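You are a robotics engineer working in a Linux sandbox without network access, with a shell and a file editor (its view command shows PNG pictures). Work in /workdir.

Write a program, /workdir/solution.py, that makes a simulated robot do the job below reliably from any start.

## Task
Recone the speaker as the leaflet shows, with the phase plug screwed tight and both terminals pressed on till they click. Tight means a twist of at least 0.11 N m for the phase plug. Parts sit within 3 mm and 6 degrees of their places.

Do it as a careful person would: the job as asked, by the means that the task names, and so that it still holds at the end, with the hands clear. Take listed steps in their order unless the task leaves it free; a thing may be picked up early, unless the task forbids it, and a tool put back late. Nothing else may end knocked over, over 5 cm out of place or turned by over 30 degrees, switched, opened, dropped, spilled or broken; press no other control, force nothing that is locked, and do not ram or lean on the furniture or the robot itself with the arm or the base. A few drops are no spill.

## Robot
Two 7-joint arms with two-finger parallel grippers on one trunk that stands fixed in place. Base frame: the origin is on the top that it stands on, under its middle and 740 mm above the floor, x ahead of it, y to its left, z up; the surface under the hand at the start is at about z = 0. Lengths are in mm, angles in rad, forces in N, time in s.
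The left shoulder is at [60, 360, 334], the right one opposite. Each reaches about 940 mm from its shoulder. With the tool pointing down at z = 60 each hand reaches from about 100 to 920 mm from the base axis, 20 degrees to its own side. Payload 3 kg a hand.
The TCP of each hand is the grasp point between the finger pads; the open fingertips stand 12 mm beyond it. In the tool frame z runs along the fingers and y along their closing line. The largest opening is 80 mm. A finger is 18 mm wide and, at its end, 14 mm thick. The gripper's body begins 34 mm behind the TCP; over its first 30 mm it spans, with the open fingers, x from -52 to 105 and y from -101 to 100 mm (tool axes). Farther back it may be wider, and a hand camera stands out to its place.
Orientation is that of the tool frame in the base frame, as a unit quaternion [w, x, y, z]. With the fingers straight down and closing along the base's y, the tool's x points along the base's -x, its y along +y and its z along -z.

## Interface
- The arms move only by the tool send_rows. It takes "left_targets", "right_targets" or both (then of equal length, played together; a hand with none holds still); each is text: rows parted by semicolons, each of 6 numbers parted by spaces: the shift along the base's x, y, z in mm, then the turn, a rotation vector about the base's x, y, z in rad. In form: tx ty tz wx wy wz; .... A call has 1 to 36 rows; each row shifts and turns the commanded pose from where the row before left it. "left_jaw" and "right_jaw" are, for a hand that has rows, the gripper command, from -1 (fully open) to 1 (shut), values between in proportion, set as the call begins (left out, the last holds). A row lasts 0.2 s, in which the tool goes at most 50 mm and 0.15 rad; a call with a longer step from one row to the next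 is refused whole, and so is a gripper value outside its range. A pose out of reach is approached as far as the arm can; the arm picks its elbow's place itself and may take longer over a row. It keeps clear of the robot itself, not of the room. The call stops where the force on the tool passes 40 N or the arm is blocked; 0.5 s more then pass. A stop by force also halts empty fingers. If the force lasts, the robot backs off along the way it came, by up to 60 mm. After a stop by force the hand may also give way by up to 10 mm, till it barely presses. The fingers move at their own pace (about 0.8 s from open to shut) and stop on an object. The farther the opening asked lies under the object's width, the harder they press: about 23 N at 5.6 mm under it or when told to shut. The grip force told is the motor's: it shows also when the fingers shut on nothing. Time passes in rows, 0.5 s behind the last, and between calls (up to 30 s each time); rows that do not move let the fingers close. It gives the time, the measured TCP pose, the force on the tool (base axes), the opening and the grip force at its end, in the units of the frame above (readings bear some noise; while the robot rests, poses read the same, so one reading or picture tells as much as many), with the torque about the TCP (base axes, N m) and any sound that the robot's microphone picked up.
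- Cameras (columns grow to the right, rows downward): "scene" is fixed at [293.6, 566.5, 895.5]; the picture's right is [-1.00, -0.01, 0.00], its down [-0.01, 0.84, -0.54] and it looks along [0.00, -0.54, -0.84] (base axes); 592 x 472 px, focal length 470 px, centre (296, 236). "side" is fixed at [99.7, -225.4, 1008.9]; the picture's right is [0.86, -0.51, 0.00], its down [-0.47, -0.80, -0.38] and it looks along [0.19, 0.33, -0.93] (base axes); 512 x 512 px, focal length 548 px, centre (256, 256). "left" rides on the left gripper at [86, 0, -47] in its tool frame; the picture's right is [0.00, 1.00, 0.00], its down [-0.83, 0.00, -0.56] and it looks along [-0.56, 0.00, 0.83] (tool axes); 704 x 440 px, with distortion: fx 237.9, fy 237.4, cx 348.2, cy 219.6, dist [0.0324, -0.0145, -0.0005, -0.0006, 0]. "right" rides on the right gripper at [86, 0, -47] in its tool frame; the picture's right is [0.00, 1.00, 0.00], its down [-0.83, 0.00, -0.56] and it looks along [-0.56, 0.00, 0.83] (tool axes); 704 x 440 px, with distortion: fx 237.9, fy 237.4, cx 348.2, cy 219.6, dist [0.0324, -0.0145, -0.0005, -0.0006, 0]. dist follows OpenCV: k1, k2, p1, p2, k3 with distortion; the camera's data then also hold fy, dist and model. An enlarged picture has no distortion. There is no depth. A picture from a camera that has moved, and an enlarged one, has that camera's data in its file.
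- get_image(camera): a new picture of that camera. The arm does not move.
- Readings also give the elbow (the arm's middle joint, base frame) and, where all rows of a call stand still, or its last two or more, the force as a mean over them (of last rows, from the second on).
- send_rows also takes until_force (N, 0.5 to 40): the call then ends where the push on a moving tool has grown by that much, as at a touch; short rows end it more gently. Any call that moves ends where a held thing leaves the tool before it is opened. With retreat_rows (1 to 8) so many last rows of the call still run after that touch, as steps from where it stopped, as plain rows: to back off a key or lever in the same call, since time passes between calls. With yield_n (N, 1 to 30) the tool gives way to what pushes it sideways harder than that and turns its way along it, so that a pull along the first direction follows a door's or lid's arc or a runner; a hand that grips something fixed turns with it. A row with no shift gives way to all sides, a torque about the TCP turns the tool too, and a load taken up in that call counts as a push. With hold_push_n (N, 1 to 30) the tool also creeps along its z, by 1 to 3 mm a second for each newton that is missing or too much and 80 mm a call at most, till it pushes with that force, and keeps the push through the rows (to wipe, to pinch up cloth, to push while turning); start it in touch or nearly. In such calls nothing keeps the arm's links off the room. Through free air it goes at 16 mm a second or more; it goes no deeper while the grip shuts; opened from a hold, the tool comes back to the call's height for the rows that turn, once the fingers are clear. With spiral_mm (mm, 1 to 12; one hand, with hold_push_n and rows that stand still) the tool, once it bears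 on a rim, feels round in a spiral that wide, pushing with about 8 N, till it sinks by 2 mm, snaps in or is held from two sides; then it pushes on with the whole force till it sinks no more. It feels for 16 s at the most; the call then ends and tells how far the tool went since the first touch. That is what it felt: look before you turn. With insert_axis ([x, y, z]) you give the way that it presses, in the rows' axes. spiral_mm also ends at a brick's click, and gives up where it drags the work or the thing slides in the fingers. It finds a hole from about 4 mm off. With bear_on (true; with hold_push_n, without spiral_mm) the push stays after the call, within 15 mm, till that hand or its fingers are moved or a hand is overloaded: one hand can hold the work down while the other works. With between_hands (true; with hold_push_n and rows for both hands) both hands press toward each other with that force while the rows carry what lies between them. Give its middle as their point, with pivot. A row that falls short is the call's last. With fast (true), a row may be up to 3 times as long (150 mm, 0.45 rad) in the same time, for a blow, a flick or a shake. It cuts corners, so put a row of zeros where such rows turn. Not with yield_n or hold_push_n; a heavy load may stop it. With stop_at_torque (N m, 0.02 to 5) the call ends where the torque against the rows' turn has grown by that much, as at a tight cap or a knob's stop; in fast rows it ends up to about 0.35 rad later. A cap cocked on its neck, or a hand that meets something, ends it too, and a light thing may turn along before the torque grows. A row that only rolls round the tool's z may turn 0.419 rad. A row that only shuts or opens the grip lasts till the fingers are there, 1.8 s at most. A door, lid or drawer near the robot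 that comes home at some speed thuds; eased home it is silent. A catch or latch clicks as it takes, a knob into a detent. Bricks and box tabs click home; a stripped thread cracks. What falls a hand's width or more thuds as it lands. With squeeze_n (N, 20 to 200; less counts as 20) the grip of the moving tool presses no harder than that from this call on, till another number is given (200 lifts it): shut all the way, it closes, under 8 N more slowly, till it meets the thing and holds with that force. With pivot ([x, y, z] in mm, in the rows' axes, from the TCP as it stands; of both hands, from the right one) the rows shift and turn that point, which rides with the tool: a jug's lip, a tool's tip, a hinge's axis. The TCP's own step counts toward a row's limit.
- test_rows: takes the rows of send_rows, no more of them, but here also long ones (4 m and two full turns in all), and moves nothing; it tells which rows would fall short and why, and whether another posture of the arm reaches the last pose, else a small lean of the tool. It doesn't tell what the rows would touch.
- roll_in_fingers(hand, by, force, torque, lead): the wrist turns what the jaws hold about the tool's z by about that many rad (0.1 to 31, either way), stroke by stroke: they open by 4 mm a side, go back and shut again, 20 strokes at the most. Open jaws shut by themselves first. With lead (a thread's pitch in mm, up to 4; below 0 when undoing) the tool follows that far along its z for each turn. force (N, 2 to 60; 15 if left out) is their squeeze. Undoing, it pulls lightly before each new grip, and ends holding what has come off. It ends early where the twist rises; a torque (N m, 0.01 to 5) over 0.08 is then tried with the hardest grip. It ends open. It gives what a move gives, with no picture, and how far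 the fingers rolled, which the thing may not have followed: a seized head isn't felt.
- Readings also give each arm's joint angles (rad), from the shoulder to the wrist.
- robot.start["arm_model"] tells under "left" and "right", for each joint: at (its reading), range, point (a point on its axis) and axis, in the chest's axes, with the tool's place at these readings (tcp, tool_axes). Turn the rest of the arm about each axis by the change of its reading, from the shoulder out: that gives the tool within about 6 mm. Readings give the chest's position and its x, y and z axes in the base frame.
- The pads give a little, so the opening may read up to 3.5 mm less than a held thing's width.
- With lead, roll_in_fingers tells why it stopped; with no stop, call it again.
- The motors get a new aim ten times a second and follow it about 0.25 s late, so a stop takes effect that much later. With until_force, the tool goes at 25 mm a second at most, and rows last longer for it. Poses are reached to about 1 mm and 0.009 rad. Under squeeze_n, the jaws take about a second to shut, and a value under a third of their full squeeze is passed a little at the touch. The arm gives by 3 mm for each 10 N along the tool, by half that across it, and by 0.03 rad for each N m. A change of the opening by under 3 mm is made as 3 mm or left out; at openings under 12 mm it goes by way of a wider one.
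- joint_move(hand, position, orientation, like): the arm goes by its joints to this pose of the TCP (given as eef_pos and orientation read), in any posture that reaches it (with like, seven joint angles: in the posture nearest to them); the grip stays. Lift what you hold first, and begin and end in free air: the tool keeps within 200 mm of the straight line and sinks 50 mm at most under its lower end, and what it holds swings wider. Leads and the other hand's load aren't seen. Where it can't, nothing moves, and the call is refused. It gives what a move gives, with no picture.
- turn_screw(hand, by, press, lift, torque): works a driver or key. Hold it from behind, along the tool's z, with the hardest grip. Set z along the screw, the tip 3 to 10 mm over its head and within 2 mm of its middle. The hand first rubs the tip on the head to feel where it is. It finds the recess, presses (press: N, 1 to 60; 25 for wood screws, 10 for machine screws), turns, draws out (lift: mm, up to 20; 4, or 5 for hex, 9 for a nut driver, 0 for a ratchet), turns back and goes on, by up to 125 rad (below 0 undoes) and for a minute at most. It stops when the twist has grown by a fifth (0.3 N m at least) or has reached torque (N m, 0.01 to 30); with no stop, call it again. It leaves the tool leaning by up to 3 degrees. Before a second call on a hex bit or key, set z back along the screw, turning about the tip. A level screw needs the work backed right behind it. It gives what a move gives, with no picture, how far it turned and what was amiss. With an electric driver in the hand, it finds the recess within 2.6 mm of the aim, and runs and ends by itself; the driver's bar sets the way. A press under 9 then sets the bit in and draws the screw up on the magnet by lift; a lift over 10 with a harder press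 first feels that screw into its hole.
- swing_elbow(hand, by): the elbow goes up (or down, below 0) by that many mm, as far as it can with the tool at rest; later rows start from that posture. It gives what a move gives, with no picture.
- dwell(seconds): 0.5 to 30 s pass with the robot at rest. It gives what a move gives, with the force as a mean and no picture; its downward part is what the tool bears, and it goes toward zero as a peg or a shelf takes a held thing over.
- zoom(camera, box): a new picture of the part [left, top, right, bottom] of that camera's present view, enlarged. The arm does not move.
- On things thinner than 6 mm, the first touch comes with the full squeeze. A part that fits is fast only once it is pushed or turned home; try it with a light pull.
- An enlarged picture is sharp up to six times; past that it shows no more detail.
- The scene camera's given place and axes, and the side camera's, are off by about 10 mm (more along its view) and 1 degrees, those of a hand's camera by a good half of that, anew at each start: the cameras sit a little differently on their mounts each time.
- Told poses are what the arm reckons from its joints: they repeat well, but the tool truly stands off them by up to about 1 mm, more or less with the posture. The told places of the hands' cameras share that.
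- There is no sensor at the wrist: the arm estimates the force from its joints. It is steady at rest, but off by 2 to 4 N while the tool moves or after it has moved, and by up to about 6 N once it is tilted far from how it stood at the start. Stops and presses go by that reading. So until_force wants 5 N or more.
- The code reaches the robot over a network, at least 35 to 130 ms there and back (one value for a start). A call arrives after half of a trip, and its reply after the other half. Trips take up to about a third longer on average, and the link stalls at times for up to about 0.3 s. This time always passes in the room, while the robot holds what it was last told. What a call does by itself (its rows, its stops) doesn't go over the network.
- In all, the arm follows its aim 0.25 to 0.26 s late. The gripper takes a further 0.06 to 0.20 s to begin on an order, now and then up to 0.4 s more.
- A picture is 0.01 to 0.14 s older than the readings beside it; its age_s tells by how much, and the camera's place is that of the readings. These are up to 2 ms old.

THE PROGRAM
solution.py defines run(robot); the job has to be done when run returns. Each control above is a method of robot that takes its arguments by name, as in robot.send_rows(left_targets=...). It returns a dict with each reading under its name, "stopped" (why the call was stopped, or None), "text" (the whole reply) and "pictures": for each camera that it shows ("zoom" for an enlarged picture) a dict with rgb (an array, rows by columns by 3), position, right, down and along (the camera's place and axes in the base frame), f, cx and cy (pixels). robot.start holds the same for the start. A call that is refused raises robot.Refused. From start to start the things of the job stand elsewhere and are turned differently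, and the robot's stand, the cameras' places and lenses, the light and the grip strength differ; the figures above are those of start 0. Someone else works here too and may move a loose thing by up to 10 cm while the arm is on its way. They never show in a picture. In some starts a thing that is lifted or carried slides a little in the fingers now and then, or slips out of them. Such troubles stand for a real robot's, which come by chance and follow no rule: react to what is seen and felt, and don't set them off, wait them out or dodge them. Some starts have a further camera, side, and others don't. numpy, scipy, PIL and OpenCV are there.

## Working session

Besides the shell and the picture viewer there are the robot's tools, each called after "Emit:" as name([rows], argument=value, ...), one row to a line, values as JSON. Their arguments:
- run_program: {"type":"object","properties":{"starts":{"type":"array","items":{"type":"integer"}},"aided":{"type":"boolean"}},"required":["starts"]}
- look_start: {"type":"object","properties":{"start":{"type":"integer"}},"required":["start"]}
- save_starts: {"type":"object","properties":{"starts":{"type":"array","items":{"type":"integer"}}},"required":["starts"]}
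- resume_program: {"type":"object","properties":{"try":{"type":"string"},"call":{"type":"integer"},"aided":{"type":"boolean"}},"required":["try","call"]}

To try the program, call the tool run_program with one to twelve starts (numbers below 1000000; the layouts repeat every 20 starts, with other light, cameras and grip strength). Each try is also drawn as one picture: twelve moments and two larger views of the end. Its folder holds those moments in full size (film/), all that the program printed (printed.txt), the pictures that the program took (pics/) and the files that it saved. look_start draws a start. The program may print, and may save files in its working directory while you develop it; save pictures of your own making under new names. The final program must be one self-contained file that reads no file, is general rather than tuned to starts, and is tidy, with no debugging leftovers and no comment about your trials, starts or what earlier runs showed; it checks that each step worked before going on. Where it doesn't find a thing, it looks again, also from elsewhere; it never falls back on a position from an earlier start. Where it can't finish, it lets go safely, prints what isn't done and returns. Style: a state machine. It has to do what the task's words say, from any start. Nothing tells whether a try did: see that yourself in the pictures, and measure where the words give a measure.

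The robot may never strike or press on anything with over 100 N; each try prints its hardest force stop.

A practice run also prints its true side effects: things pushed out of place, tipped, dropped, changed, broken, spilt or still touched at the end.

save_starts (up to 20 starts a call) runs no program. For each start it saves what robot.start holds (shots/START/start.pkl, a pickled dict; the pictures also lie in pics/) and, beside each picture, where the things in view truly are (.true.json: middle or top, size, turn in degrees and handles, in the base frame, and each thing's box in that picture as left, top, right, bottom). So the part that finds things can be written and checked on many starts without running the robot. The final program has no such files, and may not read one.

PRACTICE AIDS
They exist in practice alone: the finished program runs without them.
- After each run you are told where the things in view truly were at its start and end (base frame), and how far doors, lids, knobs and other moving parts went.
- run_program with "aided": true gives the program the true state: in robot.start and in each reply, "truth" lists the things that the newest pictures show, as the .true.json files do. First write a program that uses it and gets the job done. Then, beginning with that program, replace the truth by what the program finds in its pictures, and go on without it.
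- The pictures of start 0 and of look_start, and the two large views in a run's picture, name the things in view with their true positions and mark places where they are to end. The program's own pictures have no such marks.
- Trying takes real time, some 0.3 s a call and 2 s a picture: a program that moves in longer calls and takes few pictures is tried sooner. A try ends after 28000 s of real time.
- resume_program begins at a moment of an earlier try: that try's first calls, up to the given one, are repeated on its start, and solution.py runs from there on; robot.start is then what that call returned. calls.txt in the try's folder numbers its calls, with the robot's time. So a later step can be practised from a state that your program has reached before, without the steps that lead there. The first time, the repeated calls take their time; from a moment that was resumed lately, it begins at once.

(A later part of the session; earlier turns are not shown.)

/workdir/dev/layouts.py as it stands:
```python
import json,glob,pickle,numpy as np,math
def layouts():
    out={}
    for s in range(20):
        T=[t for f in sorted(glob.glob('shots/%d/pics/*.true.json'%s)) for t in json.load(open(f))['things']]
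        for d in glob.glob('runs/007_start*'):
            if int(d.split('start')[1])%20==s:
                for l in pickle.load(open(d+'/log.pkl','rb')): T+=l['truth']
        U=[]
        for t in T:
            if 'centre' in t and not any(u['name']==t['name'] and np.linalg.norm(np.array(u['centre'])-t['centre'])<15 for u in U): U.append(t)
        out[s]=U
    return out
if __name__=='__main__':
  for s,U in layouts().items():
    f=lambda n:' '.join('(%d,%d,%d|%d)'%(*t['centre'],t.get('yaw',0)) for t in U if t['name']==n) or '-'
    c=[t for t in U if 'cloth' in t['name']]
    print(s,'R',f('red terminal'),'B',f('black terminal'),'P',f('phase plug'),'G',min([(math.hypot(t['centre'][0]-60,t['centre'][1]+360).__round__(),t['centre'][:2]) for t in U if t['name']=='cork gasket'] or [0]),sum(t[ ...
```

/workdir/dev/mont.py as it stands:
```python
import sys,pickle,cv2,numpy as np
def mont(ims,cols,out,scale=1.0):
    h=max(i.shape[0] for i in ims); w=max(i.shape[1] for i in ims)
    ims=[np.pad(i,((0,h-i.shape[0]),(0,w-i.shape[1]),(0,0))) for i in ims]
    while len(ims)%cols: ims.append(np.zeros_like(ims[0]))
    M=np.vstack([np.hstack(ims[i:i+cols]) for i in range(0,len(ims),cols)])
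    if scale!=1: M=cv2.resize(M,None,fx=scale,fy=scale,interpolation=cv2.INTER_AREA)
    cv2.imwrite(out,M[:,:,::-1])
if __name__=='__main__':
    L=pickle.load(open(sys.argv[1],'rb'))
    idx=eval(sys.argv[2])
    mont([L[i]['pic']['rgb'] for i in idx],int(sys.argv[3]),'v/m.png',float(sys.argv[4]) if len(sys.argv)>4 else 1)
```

```bash
cd /workdir && cat src/d_world.py src/e_arm.py
```

```text
# ---------------------------------------------------------------------------------------------
# What is known of the bench
# ---------------------------------------------------------------------------------------------

BENCH = (-20, -520), (680, 700)


class World:
    def __init__(self):
        self.things = list(FIXTURES)
        self.seated = {}

    def all(self, model):
        return [thing for thing in self.things if thing.model is model]

    def loose(self, model):
        return [thing for thing in self.all(model) if thing not in self.seated.values()]

    def others(self, *things):
        return [thing for thing in self.things if thing not in things]

    @property
    def speaker(self):
        """The basket and the parts that are seated in it."""
        return [*self.all(BASKET), *self.seated.values()]

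    def place(self, seat):
        """Where a part is to end. The spider and the cone are centred on the coil as it stands."""
        pose = self.speaker[0].pose @ seat.pose
        if seat.model in (SPIDER, CONE):
            pose[:2, 3] = self.all(COIL)[0].pose[:2, 3]
        return pose

    def floor(self, points):
        """The height of the bench or the tray under each point."""
        height = np.zeros(np.shape(points)[:-1])
        for tray in (thing for model in TRAYS for thing in self.all(model)):
            within = abs(apply(invert(tray.pose), points)[..., :2]) < tray.model.surface[:, :2].max(0)
            height = np.where(within.all(-1), TRAY_FLOOR, height)
        return height

    def search(self, picture, models, others, area=BENCH):
        """The things of these models, apart from the others, that the picture shows resting in the area."""
        def is_free(thing, taken):
            return thing.model in TRAYS or not any(thing.overlaps(t) for t in taken if t.model not in TRAYS)

        found = []
        for model in models:
            places = grid(*area, model.margin)
            places[..., 2] = self.floor(places) * (model not in TRAYS)
            for poses in propose(picture, model, places):
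                guesses = (Thing(model, pose) for pose in itertools.islice(poses, 40))
                for guess in itertools.islice((t for t in guesses if is_free(t, others)), 5 + model.stock):
                    found.append(refined(picture, guess, others, 12 if model is BASKET else 1.5 * model.margin))
        chosen = []
        for thing in sorted(found, key=lambda t: -t.quality):
            if thing.quality > SEEN_WELL and is_free(thing, others + chosen):
                chosen.append(thing)
        return chosen

    def update(self, picture, models):
        """Follow the loose things that the picture should show, and look for those that are missing."""
        missed = []
        for thing in (thing for model in models for thing in self.loose(model)):
            others = self.others(thing)
            if picture.shows(thing.points, others).mean() > 0.6:
                trial = refined(picture, thing, others, 5)
                if trial.quality > max(SEEN_WELL, 0.7 * thing.quality):
                    thing.become(trial)
                else:
                    missed.append(thing)
        wanted = [m for m in models if len(self.all(m)) < m.stock or any(thing.model is m for thing in missed)]
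        for new in self.search(picture, wanted, self.others(*missed)):
            stale = [thing for thing in missed if thing.model is new.model]
            if len(self.all(new.model)) < new.model.stock and not any(map(new.overlaps, stale)):
                self.things.append(new)
            elif stale:
                thing = min(stale, key=lambda t: length(t.middle - new.middle))
                thing.become(new)
                missed.remove(thing)

    def pin_down(self, picture, thing):
        """Find how a thing rests from a close picture, and tell whether it is there."""
        others = self.others(thing)
        level = self.search(picture, [thing.model], others, (thing.middle - 40, thing.middle + 40))[:1]
        leaning = [refined(picture, guess, others, 6, leaning=True) for guess in (thing, *level)]
        best = max(level + leaning, key=lambda t: t.quality + 0.12 * (t in level))
        if best.quality > SEEN_WELL:
            thing.become(right_way_round(picture, best, others) if thing.model.rolls else best)
        return best.quality > SEEN_WELL

    def follow_speaker(self, picture, *held):
        """Correct the speaker's pose from a picture, looking for it anew if need be, and tell whether it is seen."""
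        speaker = self.speaker
        others = [*self.others(*speaker), *held]
        before = speaker[0].pose

        def guesses():
            yield before
            yield from (basket.pose for basket in self.search(picture, [BASKET], []))

        for pose in guesses():
            trial = [Thing(thing.model, pose @ invert(before) @ thing.pose) for thing in speaker]
            if fit([picture], trial, others, 4, [3, 3, 0.5, 0, 0, 0.01]) > SEEN_WELL:
                for thing, fitted in zip(speaker, trial):
                    thing.become(fitted)
                return True
        return False

    def add_cloth(self, picture):
        """Enter any large reddish patch outside the trays as a block to keep clear of."""
        places = grid(*BENCH, 4) + (0, 0, 30)
        mask = (sample(picture.redness, picture.project(places)) > 0.25) & (self.floor(places) == 0)
        points = places[cv2.morphologyEx(mask.astype(np.uint8), cv2.MORPH_OPEN, np.ones((11, 11), np.uint8)) > 0]
        if len(points):
            low, high = points.min(0), points.max(0)
            half = (high - low) / 2 + 10
            block = Box((-half[0], -half[1], 0), (half[0], half[1], 70), drawn=False)
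            self.things.append(Thing(Model("cloth", [block]), shift(*(low + high)[:2] / 2)))


class Relief:
    """The height of everything on the bench, as a map; the edge of the map stands for the room's walls."""
    CELL, LOW, HIGH = 1.5, np.array([-250, -515]), np.array([672, 850])

    def __init__(self, world, *without):
        heights = world.floor(grid(self.LOW, self.HIGH, self.CELL)).astype(np.float32)
        self.last = np.array(heights.shape[::-1]) - 1
        fixed = np.pad(np.zeros_like(heights)[1:-1, 1:-1], 1, constant_values=np.inf)
        for thing in world.others(*without):
            points = apply(thing.pose, thing.model.surface)
            np.maximum.at(fixed if thing in FIXTURES else heights, self.cells(points), points[:, 2].astype(np.float32))
        self.fixed, self.heights, self.widened = self.widen(fixed, 6), heights, {}

    def cells(self, points):
        cells = np.clip(np.rint((points[..., :2] - self.LOW) / self.CELL).astype(int), 0, self.last)
        return cells[..., 1], cells[..., 0]

    def widen(self, heights, margin):
        size = 2 * round(margin / self.CELL) + 1
        return cv2.dilate(heights, cv2.getStructuringElement(cv2.MORPH_ELLIPSE, (size, size)))

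    def top(self, points, margin):
        """The greatest height within the margin around each point."""
        if margin not in self.widened:
            self.widened[margin] = np.maximum(self.widen(self.heights, margin), self.fixed)
        return self.widened[margin][self.cells(points)]

    def clears(self, points, margin, gap=None):
        """Whether the points keep the margin from everything beside them, and the gap from what is under them."""
        return bool((points[:, 2] - (margin if gap is None else gap) >= self.top(points, margin)).all())


# ---------------------------------------------------------------------------------------------
# The arms
# ---------------------------------------------------------------------------------------------

FINGERTIP, PAD_HALF_WIDTH = 12.0, 9.0
HAND_BODY = np.vstack([
    Box((-18, -102, -110), (18, 102, -34)).surface(8),
    Box((-52, -16, -81), (-30, 16, -45)).surface(6),
    Box((-11.5, -13, -24), (11.5, 13, 0), shift(84.5, 0, -56.5) @ turn(y=-34 * DEG)).surface(6),
    Lathe([(0, -109), (45, -109), (48, -290), (0, -290)]).surface(14)])
BALL = np.array([ray / length(ray) for ray in np.array(list(itertools.product((-1, 0, 1), repeat=3))) if ray.any()])


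def finger_boxes(narrow, wide):
    """The space, in the tool's frame, that the fingers take up between two openings."""
    return [box for side in (1, -1) for box in (
        Box((-PAD_HALF_WIDTH, side * narrow / 2, -12), (PAD_HALF_WIDTH, side * (wide / 2 + 14), FINGERTIP)),
        Box((-10, side * (narrow / 2 + 2), -36), (10, side * (wide / 2 + 26), -12)))]


@cache
def finger_points(narrow, wide):
    return np.vstack([box.surface(4) for box in finger_boxes(narrow, wide)])


class Arm:
    """One arm: its kinematics, its moves and its camera. `readings` is shared and holds the latest reply."""

    def __init__(self, robot, side, readings, park):
        self.robot, self.side, self.readings, self.park = robot, side, readings, park
        model = readings["arm_model"][side]
        chest = shift(*readings["chest position"])
        self.zero, self.limits = np.array(model["at"]), np.array(model["range"]) + (0.08, -0.08)
        self.pivots, self.axes = apply(chest, model["point"]), np.array(model["axis"], float)
        self.axes /= length(self.axes)[:, None]
        self.tool = chest @ shift(*model["tcp"])
        self.tool[:3, :3] = np.transpose(model["tool_axes"])
        self.shoulder = self.pivots[0]
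        self.aim = self.pose
        self.camera = Camera()
        self.lens = readings["pictures"][side]
        self.eye = invert(self.pose) @ camera_pose(self.lens)

    def read(self, name):
        return self.readings[f"{self.side}_{name}"]

    @property
    def pose(self):
        return shift(*self.read("eef_pos")) @ from_quaternion(*self.read("orientation"))

    @property
    def joints(self):
        return np.array(self.read("joint angles"), float)

    def distance_to(self, point):
        return length((point - self.shoulder)[:2])

    def chain(self, joints):
        """The tool's pose, and a point and the direction of each joint's axis."""
        pose, pivots, axes = np.eye(4), [], []
        for pivot, axis, angle in zip(self.pivots, self.axes, joints - self.zero):
            pivots.append(apply(pose, pivot))
            axes.append(pose[:3, :3] @ axis)
            pose = pose @ turn(*axis * angle)
            pose[:3, 3] = pivots[-1] - pose[:3, :3] @ pivot
        return pose @ self.tool, np.array(pivots), np.array(axes)

    def solve(self, pose, joints=None):
        """Joint angles for a pose, with the elbow up and as little twisted as may be; None if out of reach."""
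        if joints is None:
            sign, bearing = np.sign(self.axes[0, 2]), heading_of(pose[:3, 3] - self.shoulder)
            roll, middle = sign * (bearing - heading_of(pose[:3, 1]) + 90 * DEG), self.limits[6].mean()
            joints = np.array([sign * bearing, 0.4, 0, 2.2, 0, 1.3, middle + math.remainder(roll - middle, 2 * math.pi)])
        weights = np.array([1, 1, 0.2, 1, 1, 1, 1])
        for _ in range(25):
            tool, pivots, axes = self.chain(joints)
            error = difference(tool, pose) / (300, 300, 300, 1, 1, 1)
            if abs(error).max() < 1e-3:
                return joints
            slopes = np.c_[np.cross(axes, tool[:3, 3] - pivots) / 300, axes].T * weights
            step = weights * (slopes.T @ np.linalg.solve(slopes @ slopes.T + 1e-3 * np.eye(6), error))
            joints = np.clip(joints + step / max(1, abs(step).max() / 0.5), *self.limits.T)
        return None

    def links(self, joints):
        """Points on the elbow, the forearm and the wrist."""
        _, pivots, axes = self.chain(joints)
        elbow, wrist = pivots[3], pivots[5]
        centres = [elbow + side * 55 * axes[3] for side in (1, -1)]
        centres += [elbow + share * (wrist - elbow) + side * 65 * axes[5] for share in (0.5, 0.75, 1) for side in (1, 0, -1)]
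        return (np.array(centres)[:, None] + 58 * BALL).reshape(-1, 3)

    def call(self, control, **arguments):
        reply = getattr(self.robot, control)(**arguments)
        self.readings.update(reply)
        return reply

    def rows(self, goal, pace):
        """Equal rows that lead from the commanded pose to the goal."""
        step = difference(self.aim, goal)
        count = min(36, int(max(length(step[:3]) / pace, length(step[3:]) / 0.12)) + 1)
        return {f"{self.side}_targets": "; ".join([" ".join(f"{value:.5f}" for value in step / count)] * count)}

    def can_move(self, goal):
        return "every row is in reach" in self.robot.test_rows(**self.rows(goal, 30))["text"]

    def move(self, goal, pace=30, **options):
        """Go straight to the goal, `pace` mm a row, and tell whether the tool got there unhindered."""
        start, way = self.aim, (goal - self.aim)[:3, 3]
        reply = self.call("send_rows", **self.rows(goal, pace), **options)
        if "as much as was asked" in reply["text"]:
            share = (self.pose - start)[:3, 3] @ way / (way @ way)
            self.aim = shift(*(share - 1) * way) @ goal
            return False
        arrived = not reply["stopped"] and length((self.pose - goal)[:3, 3]) < 12
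        self.aim = goal if arrived else self.pose
        return arrived

    def settle(self, goal):
        """Go to the goal in free air, and take out what the measured pose is off by."""
        self.move(goal, pace=10)
        error = difference(self.pose, goal)
        if 0.25 < length(error[:3]) + 60 * length(error[3:]) < 5:
            self.move(shift(*error[:3]) @ turned(self.aim, error[3:]))

    def swing(self, goal, joints):
        """Go to the goal by the joints, and tell whether the tool got there."""
        try:
            reply = self.call("joint_move", hand=self.side, position=goal[:3, 3].tolist(),
                              orientation=to_quaternion(goal), like=joints.tolist())
        except self.robot.Refused:
            return False
        arrived = not reply["stopped"] and length((self.pose - goal)[:3, 3]) < 5
        self.aim = goal if arrived else self.pose
        return arrived

    def grip(self, opening):
        if abs(opening - self.read("opening")) > 2:
            self.call("send_rows", **self.rows(self.aim, 1), **{f"{self.side}_jaw": 1 - opening / 40})

    def look(self, point=None, size=None):
        """A picture that is `size` high at the point, or else of the camera's whole view."""
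        frame = np.array(np.shape(self.lens["rgb"])[1::-1])
        centre = half = frame / 2
        if point is not None:
            seen = apply(invert(self.pose @ self.eye @ self.camera.mount), point)
            scale = self.lens["f"] / max(seen[2], 1)
            half = half * np.clip(size * scale / frame[1], 1 / 6, 1)
            centre = np.clip(seen[:2] * scale + (self.lens["cx"], self.lens["cy"]), half, frame - half)
        reply = self.call("zoom", camera=self.side, box=np.r_[centre - half, centre + half].astype(int).tolist())
        opening = self.read("opening")
        fingers = Thing(Model("fingers", finger_boxes(opening - 1, opening + 3)), self.pose)
        return Picture(reply["pictures"]["zoom"], self.camera, fingers)
```

```bash
cd /workdir && cat src/f_plan.py; cat dev/p_off.py; cat dev/t1.py; cat dev/t7.py
```

```text
# ---------------------------------------------------------------------------------------------
# Planning: where to look from, how to take a thing, where to put it, and by which way
# ---------------------------------------------------------------------------------------------

SEAT, TURN, SHIFT = range(3)
TRAVEL_HEIGHTS = (0, 90, 130, 170, 210, 260)
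TRAVEL_MARGIN = 21
SET_DOWN_AREA = (200, -330), (470, 430)


@dataclass
class Take:
    """A way to take a thing: to seat it, to turn it by a quarter, or to shift it to where it can be taken better."""
    purpose: int
    model: Model
    hold: np.ndarray
    width: float
    end_tilts: tuple = ()
    cost: float = 0.0
    arm: Arm = None
    opening: float = 0.0

    @property
    def release(self):
        return self.width + self.model.grip.release - self.model.grip.width


def tip_depth(tilt):
    """How far under the tool's point the fingers reach at this tilt."""
    return FINGERTIP * math.cos(tilt) + PAD_HALF_WIDTH * abs(math.sin(tilt))


def quarter_turn(tilt):
    """The tilts at which to set down a cylinder; it drops by the last few degrees of the turn itself."""
    return tuple(tilt - math.copysign(90 - left, tilt) * DEG for left in (0, 6, 12))


def upright_takes(thing):
    model, grip = thing.model, thing.model.grip
    spots = [(turn(z=angle), 0) for angle in angles(24)]
    if model is GASKET:
        spots = [(shift(-GASKET_RADIUS) @ turn(z=aside * DEG) @ shift(GASKET_RADIUS) @ turn(z=way * DEG), abs(aside) / 5)
                 for aside in (0, 15, -15, 28, -28) for way in (90, -90)]
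    for (spot, cost), tilt in itertools.product(spots, np.radians([0, 20, -20, 35, -30])):
        hold = spot @ shift(-grip.ahead, 0, grip.height + tip_depth(tilt) - FINGERTIP) @ pointing(0, tilt)
        yield Take(SHIFT if tilt else SEAT, model, hold, grip.width, (tilt,), cost + abs(tilt))


def upside_down_takes(thing):
    model = thing.model
    for heading, tilt in itertools.product(angles(12), np.radians([48, -30])):
        aside = math.copysign(max(0, tip_depth(tilt) + 2 - model.radius), tilt)
        pose = thing.flipped().pose @ turn(z=heading) @ shift(aside, 0, max(17, 0.55 * model.height)) @ pointing(0, tilt)
        yield Take(TURN, model, invert(thing.pose) @ pose, model.grip.width, quarter_turn(tilt))


def lying_takes(thing, floor):
    model, heading = thing.model, heading_of(thing.pose[:3, 2])

    def hold(along, facing, tilt, aside=0):
        x, y, z = apply(thing.pose, (0, 0, along))
        pose = shift(x, y, max(z, floor + 2 + tip_depth(tilt))) @ turn(z=heading + facing) @ shift(aside)
        return invert(thing.pose) @ pose @ pointing(0, tilt)

    for tilt, share in itertools.product(np.radians([48, 42, 36, -30, -24]), (0.55, 0.68)):
        yield Take(TURN, model, hold(max(17, share * model.height), math.pi * (tilt < 0), tilt), model.grip.width,
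                   quarter_turn(tilt), 3 * share - abs(tilt))
    for tilt, facing in itertools.product(np.radians([0, 20, -20, 35, -30, 48]), (0, math.pi)):
        for share in (0.5, 0.38, 0.62):
            yield Take(SHIFT, model, hold(share * model.height, facing, tilt), model.grip.width, (tilt,),
                       abs(tilt) + 5 * abs(share - 0.5))
        for aside in (0, 5, -5) if model is not PLUG else ():
            yield Take(SHIFT, model, hold(model.height / 2, facing + 90 * DEG, tilt, aside), model.height, (tilt,),
                       abs(tilt) + abs(aside) / 5 + 0.5)


def strain(arm, pose):
    """A rough cost of a pose: least at middle reach, with the hand turned the way that the arm points."""
    bearing = heading_of(pose[:3, 3] - arm.shoulder) + 90 * DEG
    twist = math.remainder(heading_of(pose[:3, 1]) - bearing, 2 * math.pi)
    return ((arm.distance_to(pose[:3, 3]) - 520) / 170) ** 2 + 0.3 * twist ** 2


class Planner:
    """Plans among the things of the world as they are now, leaving out those in `without`."""

    def __init__(self, arms, world, *without):
        self.arms, self.world, self.relief = arms, world, Relief(world, *without)

    def room(self, pose, narrow, wide):
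        """The margin that the hand keeps at a pose while its fingers go between two openings; 0 if too little."""
        fingers, body = apply(pose, finger_points(narrow, wide)), apply(pose, HAND_BODY)
        kept = itertools.takewhile(lambda m: self.relief.clears(fingers, m, 1) and self.relief.clears(body, 2 * m),
                                   (1.5, 3, 6))
        return max(kept, default=0)

    def ladder(self, arm, pose, joints=None):
        """The pose, raised to one travelling height after another as far as the arm can, with its joint angles."""
        for height in TRAVEL_HEIGHTS:
            rung = raised(pose, max(0, height - pose[2, 3]))
            joints = arm.solve(rung, joints)
            if joints is None or not self.relief.clears(arm.links(joints), 12):
                return
            yield rung, joints

    def reaches(self, arm, pose):
        return len(list(itertools.islice(self.ladder(arm, pose), 4))) == 4

    def route(self, arm, goal, load):
        """The lowest clear way to the goal: where to rise to, where to swing to, and the joint angles there."""
        starts = list(self.ladder(arm, arm.aim, arm.joints)) or [(arm.aim, arm.joints)]
        ends = list(self.ladder(arm, goal))
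        opening = round(arm.read("opening"))
        hand = np.vstack([HAND_BODY, finger_points(opening, opening), *load])
        for level in range(len(TRAVEL_HEIGHTS) if ends else 0):
            (start, first), (end, last) = starts[:level + 1][-1], ends[:level + 1][-1]
            path = np.linspace(first, last, int(abs(last - first).max() / 0.07) + 2)
            if all(self.relief.clears(apply(arm.chain(joints)[0], hand), TRAVEL_MARGIN)
                   and self.relief.clears(arm.links(joints), 6) for joints in path):
                return start, end, last
        return None

    def view(self, arm, point, heading, elevation, distance):
        """The pose from which the arm's camera looks at a point; None if the arm cannot go there."""
        pose = pointing(heading, elevation - math.asin(arm.eye[2, 2]))
        eye = pose @ arm.eye
        pose = shift(*point - distance * eye[:3, 2] - eye[:3, 3]) @ pose
        hand = apply(pose, np.vstack([HAND_BODY, finger_points(80, 80)]))
        return pose if self.relief.clears(hand, TRAVEL_MARGIN) and self.reaches(arm, pose) else None

    def views(self, thing, arms):
        """Arms and poses from which to see a thing well, the best first. A lying cylinder is seen along its axis."""
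        def cost(option):
            arm, heading, (elevation, distance) = option
            across = math.sin(heading - heading_of(axis)) ** 2 * (abs(axis[2]) < 0.5)
            return strain(arm, shift(*thing.middle) @ pointing(heading)) + 6 * across + (distance - 190) / 50

        axis, others = thing.pose[:3, 2], self.world.others(thing)
        stands = [(58 * DEG, 190), (50 * DEG, 215), (70 * DEG, 230), (58 * DEG, 270), (85 * DEG, 290), (45 * DEG, 330)]
        for arm, heading, stand in sorted(itertools.product(arms, angles(18), stands), key=cost):
            pose = self.view(arm, thing.middle, heading, *stand)
            if pose is not None:
                eye = (pose @ arm.eye)[:3, 3]
                if thing in self.world.speaker or np.any([t.hides(thing.points, eye) for t in others], 0).mean() < 0.4:
                    yield arm, pose

    def takes(self, thing, seats):
        """The ways to take a thing after which it can also be put somewhere, the best first."""
        model, upward = thing.model, thing.pose[2, 2]
        if upward > 0.8:
            ways = upright_takes(thing)
        elif model.rolls:
            ways = upside_down_takes(thing) if upward < -0.8 else lying_takes(thing, self.world.floor(thing.middle))
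        else:
            ways = ()
        options = []
        for way in ways:
            pose = thing.pose @ way.hold
            for opening, penalty in ((way.width + model.grip.approach - model.grip.width, 0), (way.release, 1)):
                room = self.room(pose, way.width, opening)
                options += [replace(way, arm=arm, opening=opening, cost=way.cost + penalty + 6 / room + strain(arm, pose))
                            for arm in self.arms if room]
        for take in sorted(options, key=lambda t: (t.purpose, t.cost)):
            if self.reaches(take.arm, thing.pose @ take.hold):
                ends = self.seatings(take, seats) if take.purpose == SEAT else self.set_downs(take, thing.middle)
                if next(ends, None) is not None:
                    yield take

    def seatings(self, take, seats):
        """The seats that a take allows, each with a turn of the part about its axis, the best first."""
        options = []
        for seat, spin in itertools.product(seats, [0] if take.model.yaws else angles(36)):
            pose = self.world.place(seat) @ turn(z=spin) @ take.hold
            room = self.room(pose, take.release, take.release)
            if room and seat.model is take.model:
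                options.append((3 / room + strain(take.arm, pose), seat, spin, pose))
        for _, seat, spin, pose in sorted(options, key=lambda option: option[0]):
            if self.reaches(take.arm, pose):
                yield seat, spin

    @cached_property
    def free_places(self):
        """Level places on the bench and in the trays, each with the radius that is free around it."""
        places = grid(*SET_DOWN_AREA, 30).reshape(-1, 3)
        places[:, 2] = self.world.floor(places)
        level = (self.relief.heights <= TRAY_FLOOR) & (self.relief.fixed == 0)
        free = cv2.distanceTransform(level.astype(np.uint8), cv2.DIST_L2, 5) * Relief.CELL
        return places, free[self.relief.cells(places)]

    def set_downs(self, take, origin):
        """Tool poses at which a take can set its thing down, in the open and in easy reach, the best first."""
        model, arm = take.model, take.arm
        places, free = self.free_places
        cost = (length(places - origin) / 300 + ((length((places - arm.shoulder)[:, :2]) - 520) / 130) ** 2
                - np.minimum(free, 80) / 25 - places[:, 2] / 3)
        cost[(free < model.reach + 15) | (length(places - origin) < 50 * (take.purpose == SHIFT))] = np.inf
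        for place in places[np.argsort(cost)[:min(10, np.isfinite(cost).sum())]]:
            options = []
            for heading, (rank, tilt) in itertools.product(angles(12), enumerate(take.end_tilts)):
                thing = Thing(model, pointing(heading, tilt) @ invert(take.hold))
                pose = shift(*place - (*thing.middle[:2], thing.points[:, 2].min())) @ pointing(heading, tilt)
                room = self.room(pose, take.release, take.release)
                if room:
                    options.append((9 / room + rank / 2 + strain(arm, pose), pose))
            for _, pose in sorted(options, key=lambda option: option[0]):
                if self.reaches(arm, pose) and self.can_go_on(Thing(model, pose @ invert(take.hold))):
                    yield pose

    def can_go_on(self, thing):
        """Whether a cylinder that is left lying like this can be stood up from there."""
        if abs(thing.pose[2, 2]) > 0.8:
            return True
        turns = (way for way in lying_takes(thing, self.world.floor(thing.middle)) if way.purpose == TURN)
        return any(self.room(thing.pose @ way.hold, way.width, way.model.grip.approach) >= 3
                   and any(self.reaches(arm, thing.pose @ way.hold) for arm in self.arms) for way in turns)
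import sys,pickle,glob,time
sys.path.insert(0,'dev')
from layouts import layouts
exec(''.join(open(f).read() for f in sorted(glob.glob('src/[a-f]_*.py'))))
np.set_printoptions(precision=0,suppress=True,linewidth=200)
def world_of(U,flip=0):
    w=World()
    for t in U:
        n=t['name']; c=np.array(t['centre'],float); y=t.get('yaw',0)*DEG+90*DEG
        at=lambda z:shift(c[0],c[1],z)@turn(z=y)
        if 'basket' in n: w.things.append(Thing(BASKET,at(0)@shift(16.7)))
        elif 'leaflet' in n: w.things.append(Thing(LEAFLET,at(0)@shift(-96.5)))
        elif 'tray' in n: w.things.append(Thing(TRAYS['green' in n],at(0)))
        elif 'gasket' in n: w.things.append(Thing(GASKET,at(5)@shift(10)))
        elif 'cloth' in n: w.things.append(Thing(Model('cloth',[Box((-110,-100,0),(110,100,70))]),shift(c[0],c[1])))
        else:
            m=[m for m in PARTS if m.name in n][0]
            if t['tilt']>45: w.things.append(Thing(m,shift(c[0],c[1],c[2]-m.radius if m is PLUG else (5 if c[2]>10 else 0))@turn(z=y-(90*DEG if m is PLUG else 0)+flip*math.pi)@m.rests[1][0]))
            else: w.things.append(Thing(m,at(5)))
            if m is CONE: w.things.append(Thing(PEG,at(5)))
    return w
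def desc(pose): return '(%.0f %.0f h%.0f t%.0f)'%(*pose[:2,3],(heading_of(pose[:3,1])/DEG-90+180)%360-180,math.degrees(math.asin(-pose[2,0]))*-1)
if __name__=='__main__':
  LY=layouts(); st=pickle.load(open('shots/1/start.pkl','rb'))
  arms=[Arm(None,s,st,None) for s in('right','left')]
  for s in eval(sys.argv[1]):
   for flip in (0,1):
    w=world_of(LY[s],flip); out=[]; t0=time.time()
    if not w.all(BASKET): print(s,'no basket'); continue
    for step in STEPS:
        seats=list(step); stuck=[]
        while seats:
            T=[t for m in {x.model for x in seats} for t in w.loose(m) if t not in stuck]
            if not T: break
            t=T[0]; pl=Planner(arms,w,t); show=not flip or t.model in (PLUG,BLACK,RED)
            v=next(Planner(arms,w).views(t,arms),None) if show else 1
            k=next(pl.takes(t,seats),None)
            if k is None: out.append(t.model.name[:3]+' NONE'); stuck.append(t); continue
            g=t.pose@k.hold
            if show and (v is None or k.purpose or pl.room(g,k.width,k.opening)<3 or len(sys.argv)>2): out.append('%s %s%s%s r%g%s'%(t.model.name[:3],'STX'[k.purpose],k.arm.side[0],desc(g),pl.room(g,k.width,k.opening),' NOVIEW' if v is None else ''))
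            if k.purpose==SEAT:
                seat,spin=next(pl.seatings(k,seats)); t.pose=w.place(seat); w.seated[seat]=t; seats.remove(seat)
            else:
                P=next(pl.set_downs(k,t.middle)); t.pose=P@invert(k.hold)
                if len(sys.argv)>2: out[-1]+='>'+desc(P)
                if t.pose[2,2]>.8: t.pose=shift(*t.middle[:2],w.floor(t.middle))
    print(s,flip,'%.0fs'%(time.time()-t0),' | '.join(out),flush=True)
import sys,pickle,glob,time
sys.path.insert(0,'dev')
from mont import mont
exec(''.join(open(f).read() for f in sorted(glob.glob('src/[abcd]_*.py'))))
np.set_printoptions(precision=2,suppress=True,linewidth=200)
class Fing:
    def __init__(s,T,op):
        s.shapes=[Box((-10,sd*(op/2-1),-11),(10,sd*(op/2+16),13),T) for sd in(1,-1)]+[Box((-11,sd*(op/2+2),-36),(11,sd*(op/2+28),-6),T) for sd in(1,-1)]
    def hides(s,p,e): return np.any([b.hides(p,e) for b in s.shapes],axis=0)
def mk(l,cam):
    T=np.eye(4); T[:3,3]=l['pose'][0]; T[:3,:3]=l['pose'][1]
    return Picture(l['pic'],cam,Fing(T,l.get('opening',80)))
def draw(pic,things,others=(),im=None,k=2,col=(0,255,0)):
    im=cv2.resize(pic.rgb.astype(np.uint8),None,fx=k,fy=k,interpolation=cv2.INTER_CUBIC) if im is None else im
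    for t in things:
        e=Edges(pic,[t],[o for o in list(others)+list(things) if o is not t],0)
        for u in e.pixels: cv2.circle(im,(int(round((u[0]+.5)*k-.5)),int(round((u[1]+.5)*k-.5))),0 if k<2 else 1,col,-1)
    return im
if __name__=='__main__':
  ims=[]
  for d in sorted(glob.glob('runs/007_*'))[:2]:
    L=pickle.load(open(d+'/log.pkl','rb')); cam=Camera(); pic=mk(L[1],cam)
    known=[]
    for m,n in [(BASKET,1),(TRAYS[0],1),(TRAYS[1],1),(LEAFLET,1),(CONE,1),(SPIDER,1),(GASKET,4),(COIL,1),(PLUG,1),(RED,1),(BLACK,1)]:
        t0=time.time(); C=[]
        for rest,sym in m.rests:
            for P in propose(pic,m,rest,sym,lambda g:np.zeros(g.shape[:-1])+(0 if m in(BASKET,LEAFLET,*TRAYS) else 3),(20,-500,700,500),3+n):
                t=Thing(m,P); C.append(t)
        t1=time.time()
        for t in C: fit([pic],[t],known,m.margin*(4 if m is BASKET else 1.5),[10,10,10 if m in(BASKET,LEAFLET,*TRAYS) else 3,0,0,.2])
        C.sort(key=lambda t:-t.quality)
        print(m.name,'%.2f %.2f'%(t1-t0,time.time()-t1),[(t.middle.round(0).tolist(),round(float(t.quality),2)) for t in C[:n+2]])
        known+=C[:n]
    ims.append(draw(pic,known))
  mont(ims,1,'v/m.png')
exec(open('dev/t1.py').read().split("if __name__")[0])
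ims=[]
for d in sorted(glob.glob('runs/007_*'))[eval(sys.argv[1])]:
    L=pickle.load(open(d+'/log.pkl','rb')); pics=[mk(L[1],Camera()),mk(L[0],Camera())]
    w=World(); tt=[]
    for pic in pics:
        for ms in ([BASKET],[LEAFLET],TRAYS):
            t0=time.time(); w.update(pic,ms); tt.append(round(time.time()-t0,1))
    w.add_cloth(pics[1])
    for pic in pics:
        t0=time.time(); w.update(pic,PARTS+[PEG]); tt.append(round(time.time()-t0,1))
    T=[t for l in L for t in l['truth'] if 'centre' in t]
    out=[]
    for t in w.things[3:]:
        c=t.points; c=(c.min(0)+c.max(0))/2
        e=min([np.linalg.norm((np.array(u['centre'])-c)[:2]) for u in T if t.model.name.split()[0] in u['name']] or [-1])
        out.append('%s %.0f %.2f'%(t.model.name[:6],e,t.quality))
    print(d[-3:],sum(tt).__round__(),len(out),'|'.join(out))
    ims+=[draw(p,w.things[3:],k=1) for p in pics]
print(tt)
mont(ims[:6],2,'v/m.png')
```

```bash
cd /workdir && cat dev/e9.py; cat runs/018_start2/calls.txt | cut -c1-220 | head -60; ls runs/018_start2 runs; cat dev/layouts.py dev/mont.py dev/t2.py dev/last.sh
```

```text
def run(robot):
    import re
    R=dict(robot.start)
    arms={s:Arm(robot,s,R,p) for s,p in (('left',shift(330,600,330)@pointing(30*DEG)),('right',shift(580,-385,330)@pointing()))}
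    def go(a,P):
        if not a.swing(P,a.solve(P)): print('refused',P[:3,3])
    go(arms['left'],arms['left'].park); go(arms['right'],arms['right'].park)
    def near(a,c,az,h,z,t=0,far=300):
        d=np.array([math.cos(az*DEG),math.sin(az*DEG),0]); P=shift(*(np.array([*c,z])+far*d))@pointing(h*DEG,t*DEG)
        st=difference(a.aim,P); rows=[st]+[np.r_[-8*d,0,0,0]]*28
        txt=robot.test_rows(**{a.side+'_targets':'; '.join(' '.join('%.4f'%v for v in r) for r in rows)})['text']
        m=re.search(r'\(row (\d+): ([^;]*)',txt)
        if not m: return 'all'
        why=m.group(2); k='o' if 'other arm' in why else 'r' if 'reach' in why else why[-14:]
        return '%d%s'%(far-8*(int(m.group(1))-2),k)
    a=arms['right']; o=arms['left']
    for paz,r in ((42,361),(20,560),(65,361),(90,361)):
        go(o,shift(60+r*math.cos(paz*DEG),360+r*math.sin(paz*DEG),330)@pointing(paz*DEG))
        out=[]
        for dh in (180,90):
            go(a,shift(360,150,200)@pointing((dh-20)*DEG))
            out.append('dh%d '%dh+' '.join(near(a,(60,360),az,az+dh,z) for z in (20,130) for az in (-50,-25,0)))
        print('leftpark',paz,' | '.join(out))
    go(o,o.park); go(a,a.park); a,o=o,a
    for paz,r in ((-3,520),(-10,400),(15,600)):
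        go(o,shift(60+r*math.cos(paz*DEG),-360+r*math.sin(paz*DEG),350)@pointing(0))
        out=[]
        for dh in (180,270):
            go(a,shift(340,-60,200)@pointing((dh-360+40)*DEG))
            out.append('dh%d '%dh+' '.join(near(a,(60,-360),az,az+dh,z) for z in (20,130) for az in (5,30,55,75)))
        print('rightpark',paz,' | '.join(out))
    go(o,o.park)
    for dh in (180,270):
        go(a,shift(340,-60,200)@pointing((dh-360-40)*DEG))
        print('mast',dh,' '.join(near(a,(0,0),az,az+dh,z) for z in (20,130) for az in (0,-30,-50,-70)))
1 2.2 s joint_move
2 4.2 s joint_move
3 5.2 s joint_move
4 9.1 s joint_move
5 9.2 s test_rows
6 9.2 s test_rows
7 9.3 s test_rows
8 9.4 s test_rows
9 9.4 s test_rows
10 9.5 s test_rows
11 12.4 s joint_move
12 12.5 s test_rows
13 12.6 s test_rows
14 12.7 s test_rows
15 12.7 s test_rows
16 12.8 s test_rows
17 12.9 s test_rows
18 14.7 s joint_move
19 17.6 s joint_move
20 17.6 s test_rows
21 17.7 s test_rows
22 17.8 s test_rows
23 17.9 s test_rows
24 17.9 s test_rows
25 18.0 s test_rows
26 20.9 s joint_move
27 21.0 s test_rows
28 21.1 s test_rows
29 21.1 s test_rows
30 21.2 s test_rows
31 21.3 s test_rows
32 21.4 s test_rows
33 22.7 s joint_move
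34 25.6 s joint_move
35 25.6 s test_rows
36 25.7 s test_rows
37 25.8 s test_rows
38 25.8 s test_rows
39 25.9 s test_rows
40 26.0 s test_rows
41 28.9 s joint_move
42 29.0 s test_rows
43 29.1 s test_rows
44 29.1 s test_rows
45 29.2 s test_rows
46 29.3 s test_rows
47 29.4 s test_rows
48 30.6 s joint_move
49 33.5 s joint_move
50 33.5 s test_rows
51 33.6 s test_rows
52 33.7 s test_rows
53 33.8 s test_rows
54 33.8 s test_rows
55 33.9 s test_rows
56 36.8 s joint_move
57 36.9 s test_rows
58 37.0 s test_rows
59 37.0 s test_rows
60 37.1 s test_rows
runs:
002_start1
003_start1
004_start1
005_start1
006_start1
007_start100
007_start103
007_start105
007_start109
007_start111
007_start113
007_start114
007_start115
007_start116
007_start119
008_start2
009_start6
010_start6
011_start6
012_start6
013_start6
014_start6
015_start6
016_start2
017_start2
018_start2

runs/018_start2:
calls.txt
film
film.png
pics
printed.txt
solution.py
import json,glob,pickle,numpy as np,math
def layouts():
    out={}
    for s in range(20):
        T=[t for f in sorted(glob.glob('shots/%d/pics/*.true.json'%s)) for t in json.load(open(f))['things']]
        for d in glob.glob('runs/007_start*'):
            if int(d.split('start')[1])%20==s:
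                for l in pickle.load(open(d+'/log.pkl','rb')): T+=l['truth']
        U=[]
        for t in T:
            if 'centre' in t and not any(u['name']==t['name'] and np.linalg.norm(np.array(u['centre'])-t['centre'])<15 for u in U): U.append(t)
        out[s]=U
    return out
if __name__=='__main__':
  for s,U in layouts().items():
    f=lambda n:' '.join('(%d,%d,%d|%d)'%(*t['centre'],t.get('yaw',0)) for t in U if t['name']==n) or '-'
    c=[t for t in U if 'cloth' in t['name']]
    print(s,'R',f('red terminal'),'B',f('black terminal'),'P',f('phase plug'),'G',min([(math.hypot(t['centre'][0]-60,t['centre'][1]+360).__round__(),t['centre'][:2]) for t in U if t['name']=='cork gasket'] or [0]),sum(t['name']=='cork gasket' for t in U),'cloth',c and np.array(c[0]['corners']).min(0)[:2],f('green parts tray'))
import sys,pickle,cv2,numpy as np
def mont(ims,cols,out,scale=1.0):
    h=max(i.shape[0] for i in ims); w=max(i.shape[1] for i in ims)
    ims=[np.pad(i,((0,h-i.shape[0]),(0,w-i.shape[1]),(0,0))) for i in ims]
    while len(ims)%cols: ims.append(np.zeros_like(ims[0]))
    M=np.vstack([np.hstack(ims[i:i+cols]) for i in range(0,len(ims),cols)])
    if scale!=1: M=cv2.resize(M,None,fx=scale,fy=scale,interpolation=cv2.INTER_AREA)
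    cv2.imwrite(out,M[:,:,::-1])
if __name__=='__main__':
    L=pickle.load(open(sys.argv[1],'rb'))
    idx=eval(sys.argv[2])
    mont([L[i]['pic']['rgb'] for i in idx],int(sys.argv[3]),'v/m.png',float(sys.argv[4]) if len(sys.argv)>4 else 1)
exec(open('dev/t1.py').read().split("if __name__")[0])
L=pickle.load(open('runs/004_start1/log.pkl','rb'))
print([(i,l['tag']) for i,l in enumerate(L[:35])])
cam=Camera(); cam.cast=np.zeros((2,1,1))
idx=[i for i,l in enumerate(L[:21]) if 'dist' not in l['pic']]
pics=[mk(L[i],cam) for i in idx]
b=Thing(BASKET,shift(357,65,0))
for r in (10,4):
    t0=time.time(); print(fit(pics[:12],[b],[],r,[10,10,1,.005,.005,.1],mount_slack=[10,10,10,.02,.02,.02]),difference(np.eye(4),b.pose)*[1,1,1,1e3,1e3,1e3],difference(np.eye(4),cam.mount)*[1,1,1,1e3,1e3,1e3],time.time()-t0)
pickle.dump(cam.mount,open('dev/mount_r1.pkl','wb'))
ims=[]
for i,p in zip(idx,pics):
    t=Thing(BASKET,b.pose.copy()); q=fit([p],[t],[],2,[2,2,1,.005,.005,.01]); print(i,round(q,2),difference(b.pose,t.pose)*[1,1,1,1e3,1e3,1e3])
    ims.append(draw(p,[t],k=1))
mont([ims[i] for i in (0,2,5,8,11,14)],2,'v/m.png')
#!/bin/bash
ls -d /workdir/runs/*/ | tail -1
```

View /workdir/start0/pics/000_scene.png

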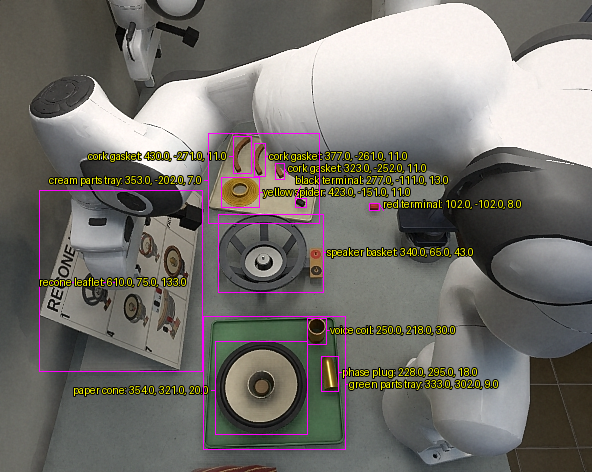

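View /workdir/runs/018_start2/film.png

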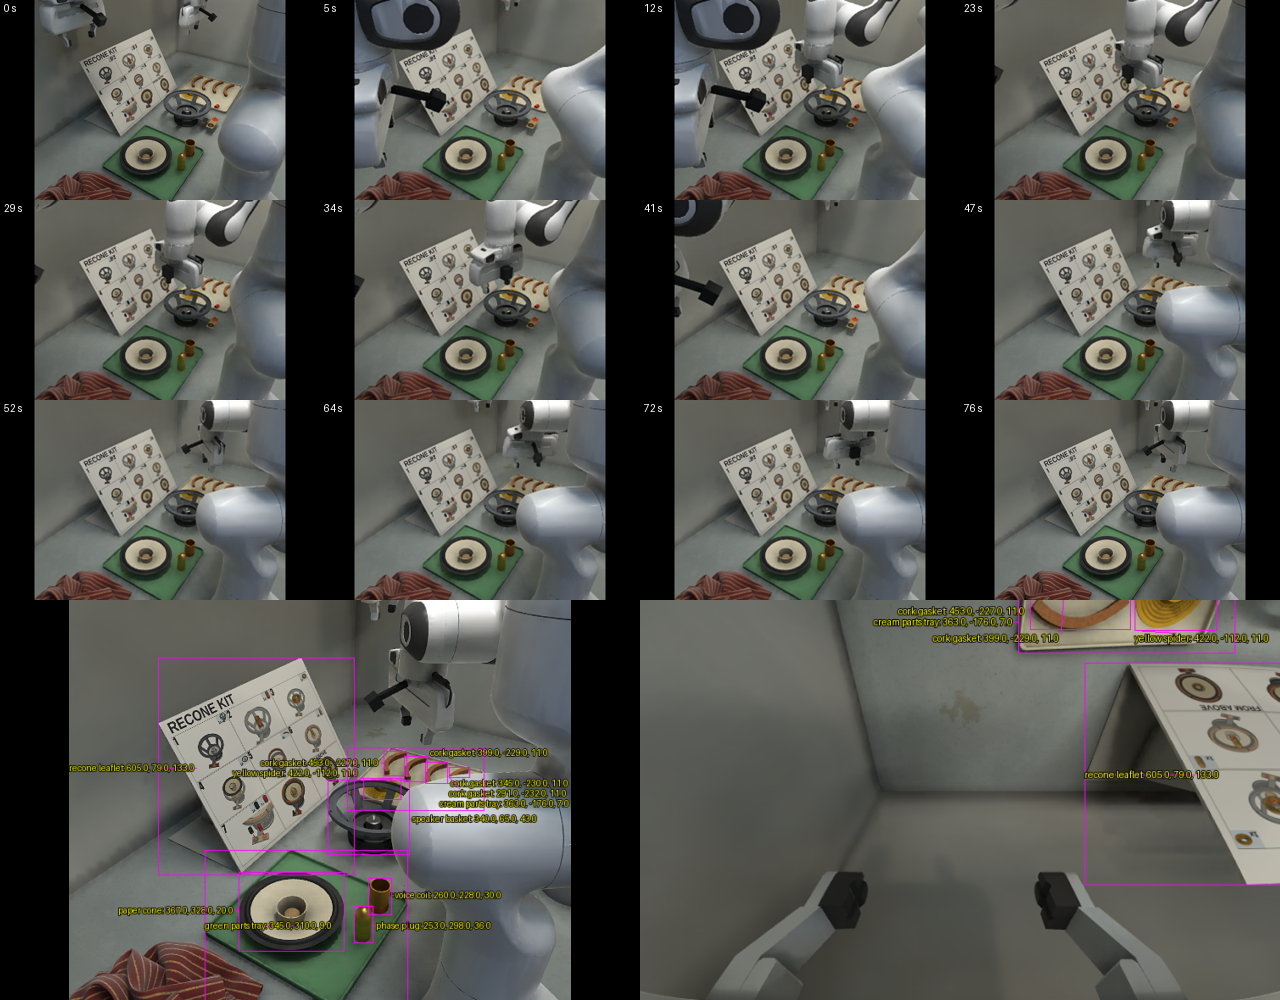

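```bash
cd /workdir && cat runs/018_start2/printed.txt | cut -c1-250; sed -n 60,100p runs/018_start2/calls.txt | grep -v test_rows; python3 dev/layouts.py; python3 -c "
import pickle,numpy as np
for s in range(20):
    st=pickle.load(open('shots/%d/start.pkl'%s,'rb'))
    print(s,st['left_eef_pos'],st['right_eef_pos'],list(st['pictures']),np.round(st['pictures']['scene']['position']))
"
```

```text
leftpark 42 dh180 164o 156o 156e robot's body 196o 180o 236o | dh90 212e robot's body 212e robot's body 220o 196o 180o 236o
leftpark 20 dh180 156o 156e robot's body 156e robot's body 188o 164o 220o | dh90 212e robot's body 212e robot's body 204o 188o 172o 220o
refused [212.56519249 687.17711112 330.        ]
leftpark 65 dh180 156o 156e robot's body 156e robot's body 196o 172o 220o | dh90 212e robot's body 212e robot's body 212o 196o 172o 228o
refused [ 60. 721. 330.]
leftpark 90 dh180 156o 156e robot's body 156e robot's body 196o 172o 228o | dh90 212e robot's body 212e robot's body 212o 196o 172o 228o
refused [330. 600. 330.]
refused [340. -60. 200.]
rightpark -3 dh180 308e robot's body 308e robot's body 164e robot's body 308e robot's body 308e robot's body 308e robot's body 180o 308 the shoulder) | dh270 212e robot's body 212e robot's body 212e robot's body 212e robot's body 188o 172o 180o 196o
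rightpark -10 dh180 164o 156e robot's body 156e robot's body 156o 188o 148o 180o 196o | dh270 212e robot's body 212e robot's body 212e robot's body 212e robot's body 188o 172o 180o 196o
rightpark 15 dh180 156e robot's body 156e robot's body 156e robot's body 156e robot's body 164o 132o 164o 188o | dh270 212e robot's body 212e robot's body 212e robot's body 212e robot's body 172o 172o 172o 188o
mast 180 84e robot's body 84e robot's body 308e robot's body 308e robot's body all all all 308o
mast 270 140e robot's body 140e robot's body 140e robot's body 308o 108e robot's body 108e robot's body 116e robot's body 308o
63 38.5 s joint_move
64 41.1 s joint_move
65 42.1 s joint_move
66 43.1 s joint_move
75 47.1 s joint_move
84 49.2 s joint_move
85 52.1 s joint_move
94 55.6 s joint_move
0 R (102,-102,8|-92) B (277,-111,13|54) P (228,295,18|-82) G (241, [270.0, -242.0]) 4 cloth [325. 457.] (333,302,9|-88)
1 R (241,-145,13|179) B (169,-210,8|104) P (246,360,18|75) G (251, [280.0, -240.0]) 4 cloth [325. 457.] (345,310,9|-90)
2 R (281,-70,13|-13) B (202,-141,8|-25) P (253,298,36|-90) G (264, [291.0, -232.0]) 4 cloth [] (345,310,9|-90)
3 R (184,-174,8|-106) B (261,-155,13|-113) P (252,347,18|66) G (241, [271.0, -244.0]) 4 cloth [325. 458.] (344,304,9|-90)
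4 R (125,-106,8|109) B (113,-144,8|13) P (259,370,18|-49) G (247, [273.0, -234.0]) 4 cloth [325. 457.] (345,310,9|-90)
5 R (252,-163,13|75) B (175,-133,8|67) P (266,335,18|29) G (252, [285.0, -246.0]) 4 cloth [325. 457.] (345,310,9|-90)
6 R (157,-116,8|-16) B (134,-210,8|-123) P (253,298,36|-90) G (251, [275.0, -231.0]) 4 cloth [325. 457.] (345,310,9|-90)
7 R (132,-152,8|78) B (170,-210,8|-131) P (253,298,36|-90) G (260, [287.0, -233.0]) 4 cloth [] (345,310,9|-90)
8 R (159,-181,8|-75) B (267,-135,13|26) P (239,337,18|-96) G (245, [271.0, -235.0]) 4 cloth [] (345,310,9|-90)
9 R (115,-112,8|99) B (247,-97,13|-144) P (259,297,36|-87) G (218, [252.0, -256.0]) 4 cloth [325. 457.] (350,314,9|-87)
10 R (148,-116,8|-63) B (199,-105,8|144) P (253,298,36|-90) G (241, [271.0, -244.0]) 4 cloth [325. 458.] (345,310,9|-90)
11 R (122,-103,8|-26) B (149,-138,8|175) P (203,298,36|-90) G (214, [228.0, -227.0]) 4 cloth [275. 457.] (295,310,9|-90)
12 R (119,-90,8|82) B (171,-153,8|73) P (245,319,18|70) G (241, [271.0, -244.0]) 4 cloth [] (345,310,9|-90)
13 R (211,-207,8|-179) B (174,-278,8|-79) P (259,220,18|3) G (212, [271.0, -344.0]) 4 cloth [325. 358.] (335,198,9|-90)
14 R (162,-113,8|80) B (252,-124,13|-96) P (253,261,18|-50) G (234, [251.0, -224.0]) 4 cloth [325. 457.] (345,303,9|-89)
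15 R (140,-152,8|106) B (41,-138,8|51) P (204,266,18|67) G (187, [227.0, -275.0]) 4 cloth [275. 407.] (301,261,9|-84)
16 R (202,-95,13|168) B (126,-115,8|72) P (197,296,36|-87) G (205, [217.0, -228.0]) 4 cloth [275. 457.] (288,314,9|-87)
17 R (170,-112,8|-144) B (196,-167,8|41) P (253,298,36|-90) G (260, [286.0, -231.0]) 4 cloth [325. 457.] (345,310,9|-90)
18 R (127,-92,8|-156) B (157,-187,8|158) P (246,293,36|-93) G (250, [272.0, -227.0]) 4 cloth [325. 457.] (339,300,9|-93)
19 R (260,-207,13|-36) B (108,-190,8|133) P (246,193,36|-86) G (201, [258.0, -325.0]) 4 cloth [325. 358.] (337,211,9|-86)
0 [529.0, 183.5, 299.3] [590.1, -286.0, 265.8] ['scene', 'right', 'left', 'side'] [294. 566. 896.]
1 [621.9, 274.3, 275.5] [470.6, -232.4, 367.5] ['scene', 'right', 'left', 'side'] [330. 632. 828.]
2 [610.5, 305.1, 362.2] [505.2, -241.5, 261.4] ['scene', 'right', 'left', 'side'] [ 29. 764. 595.]
3 [590.2, 249.8, 292.3] [546.2, -255.9, 281.5] ['scene', 'right', 'left', 'side'] [188. 764. 618.]
4 [515.2, 297.8, 284.9] [502.1, -176.6, 265.6] ['scene', 'right', 'left', 'side'] [178. 816. 618.]
5 [521.1, 204.5, 278.2] [580.5, -286.3, 310.8] ['scene', 'right', 'left', 'side'] [ 42. 661. 795.]
6 [587.2, 316.3, 278.5] [517.1, -253.9, 325.0] ['scene', 'right', 'left', 'side'] [455. 617. 821.]
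7 [544.4, 177.2, 310.5] [541.1, -211.7, 318.3] ['scene', 'right', 'left', 'side'] [256. 646. 840.]
8 [573.9, 170.5, 272.5] [590.7, -330.6, 300.1] ['scene', 'right', 'left', 'side'] [196. 821. 667.]
9 [522.3, 286.5, 366.7] [589.6, -195.7, 315.7] ['scene', 'right', 'left', 'side'] [188. 631. 829.]
10 [522.8, 204.7, 279.4] [567.8, -231.5, 312.8] ['scene', 'right', 'left', 'side'] [318. 729. 733.]
11 [534.1, 261.2, 293.0] [635.7, -236.3, 339.6] ['scene', 'right', 'left', 'side'] [125. 696. 807.]
12 [591.6, 256.7, 327.4] [596.8, -285.0, 282.0] ['scene', 'right', 'left', 'side'] [162. 802. 618.]
13 [554.1, 83.1, 280.5] [411.4, -379.4, 356.3] ['scene', 'right', 'left', 'side'] [612. 583. 641.]
14 [590.0, 192.2, 300.9] [550.8, -286.9, 273.8] ['scene', 'right', 'left', 'side'] [-94.  12. 878.]
15 [614.1, 113.5, 306.5] [514.5, -294.4, 309.9] ['scene', 'right', 'left', 'side'] [453. 636. 772.]
16 [616.6, 222.5, 366.6] [578.4, -294.8, 303.8] ['scene', 'right', 'left', 'side'] [301. 725. 745.]
17 [613.7, 297.8, 266.3] [655.8, -189.8, 287.2] ['scene', 'right', 'left', 'side'] [119. 697. 722.]
18 [543.2, 279.1, 340.2] [580.0, -239.7, 280.2] ['scene', 'right', 'left', 'side'] [-95.  10. 876.]
19 [676.8, 28.0, 308.4] [446.7, -371.4, 347.0] ['scene', 'right', 'left', 'side'] [  92.  -62. 1039.]
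```

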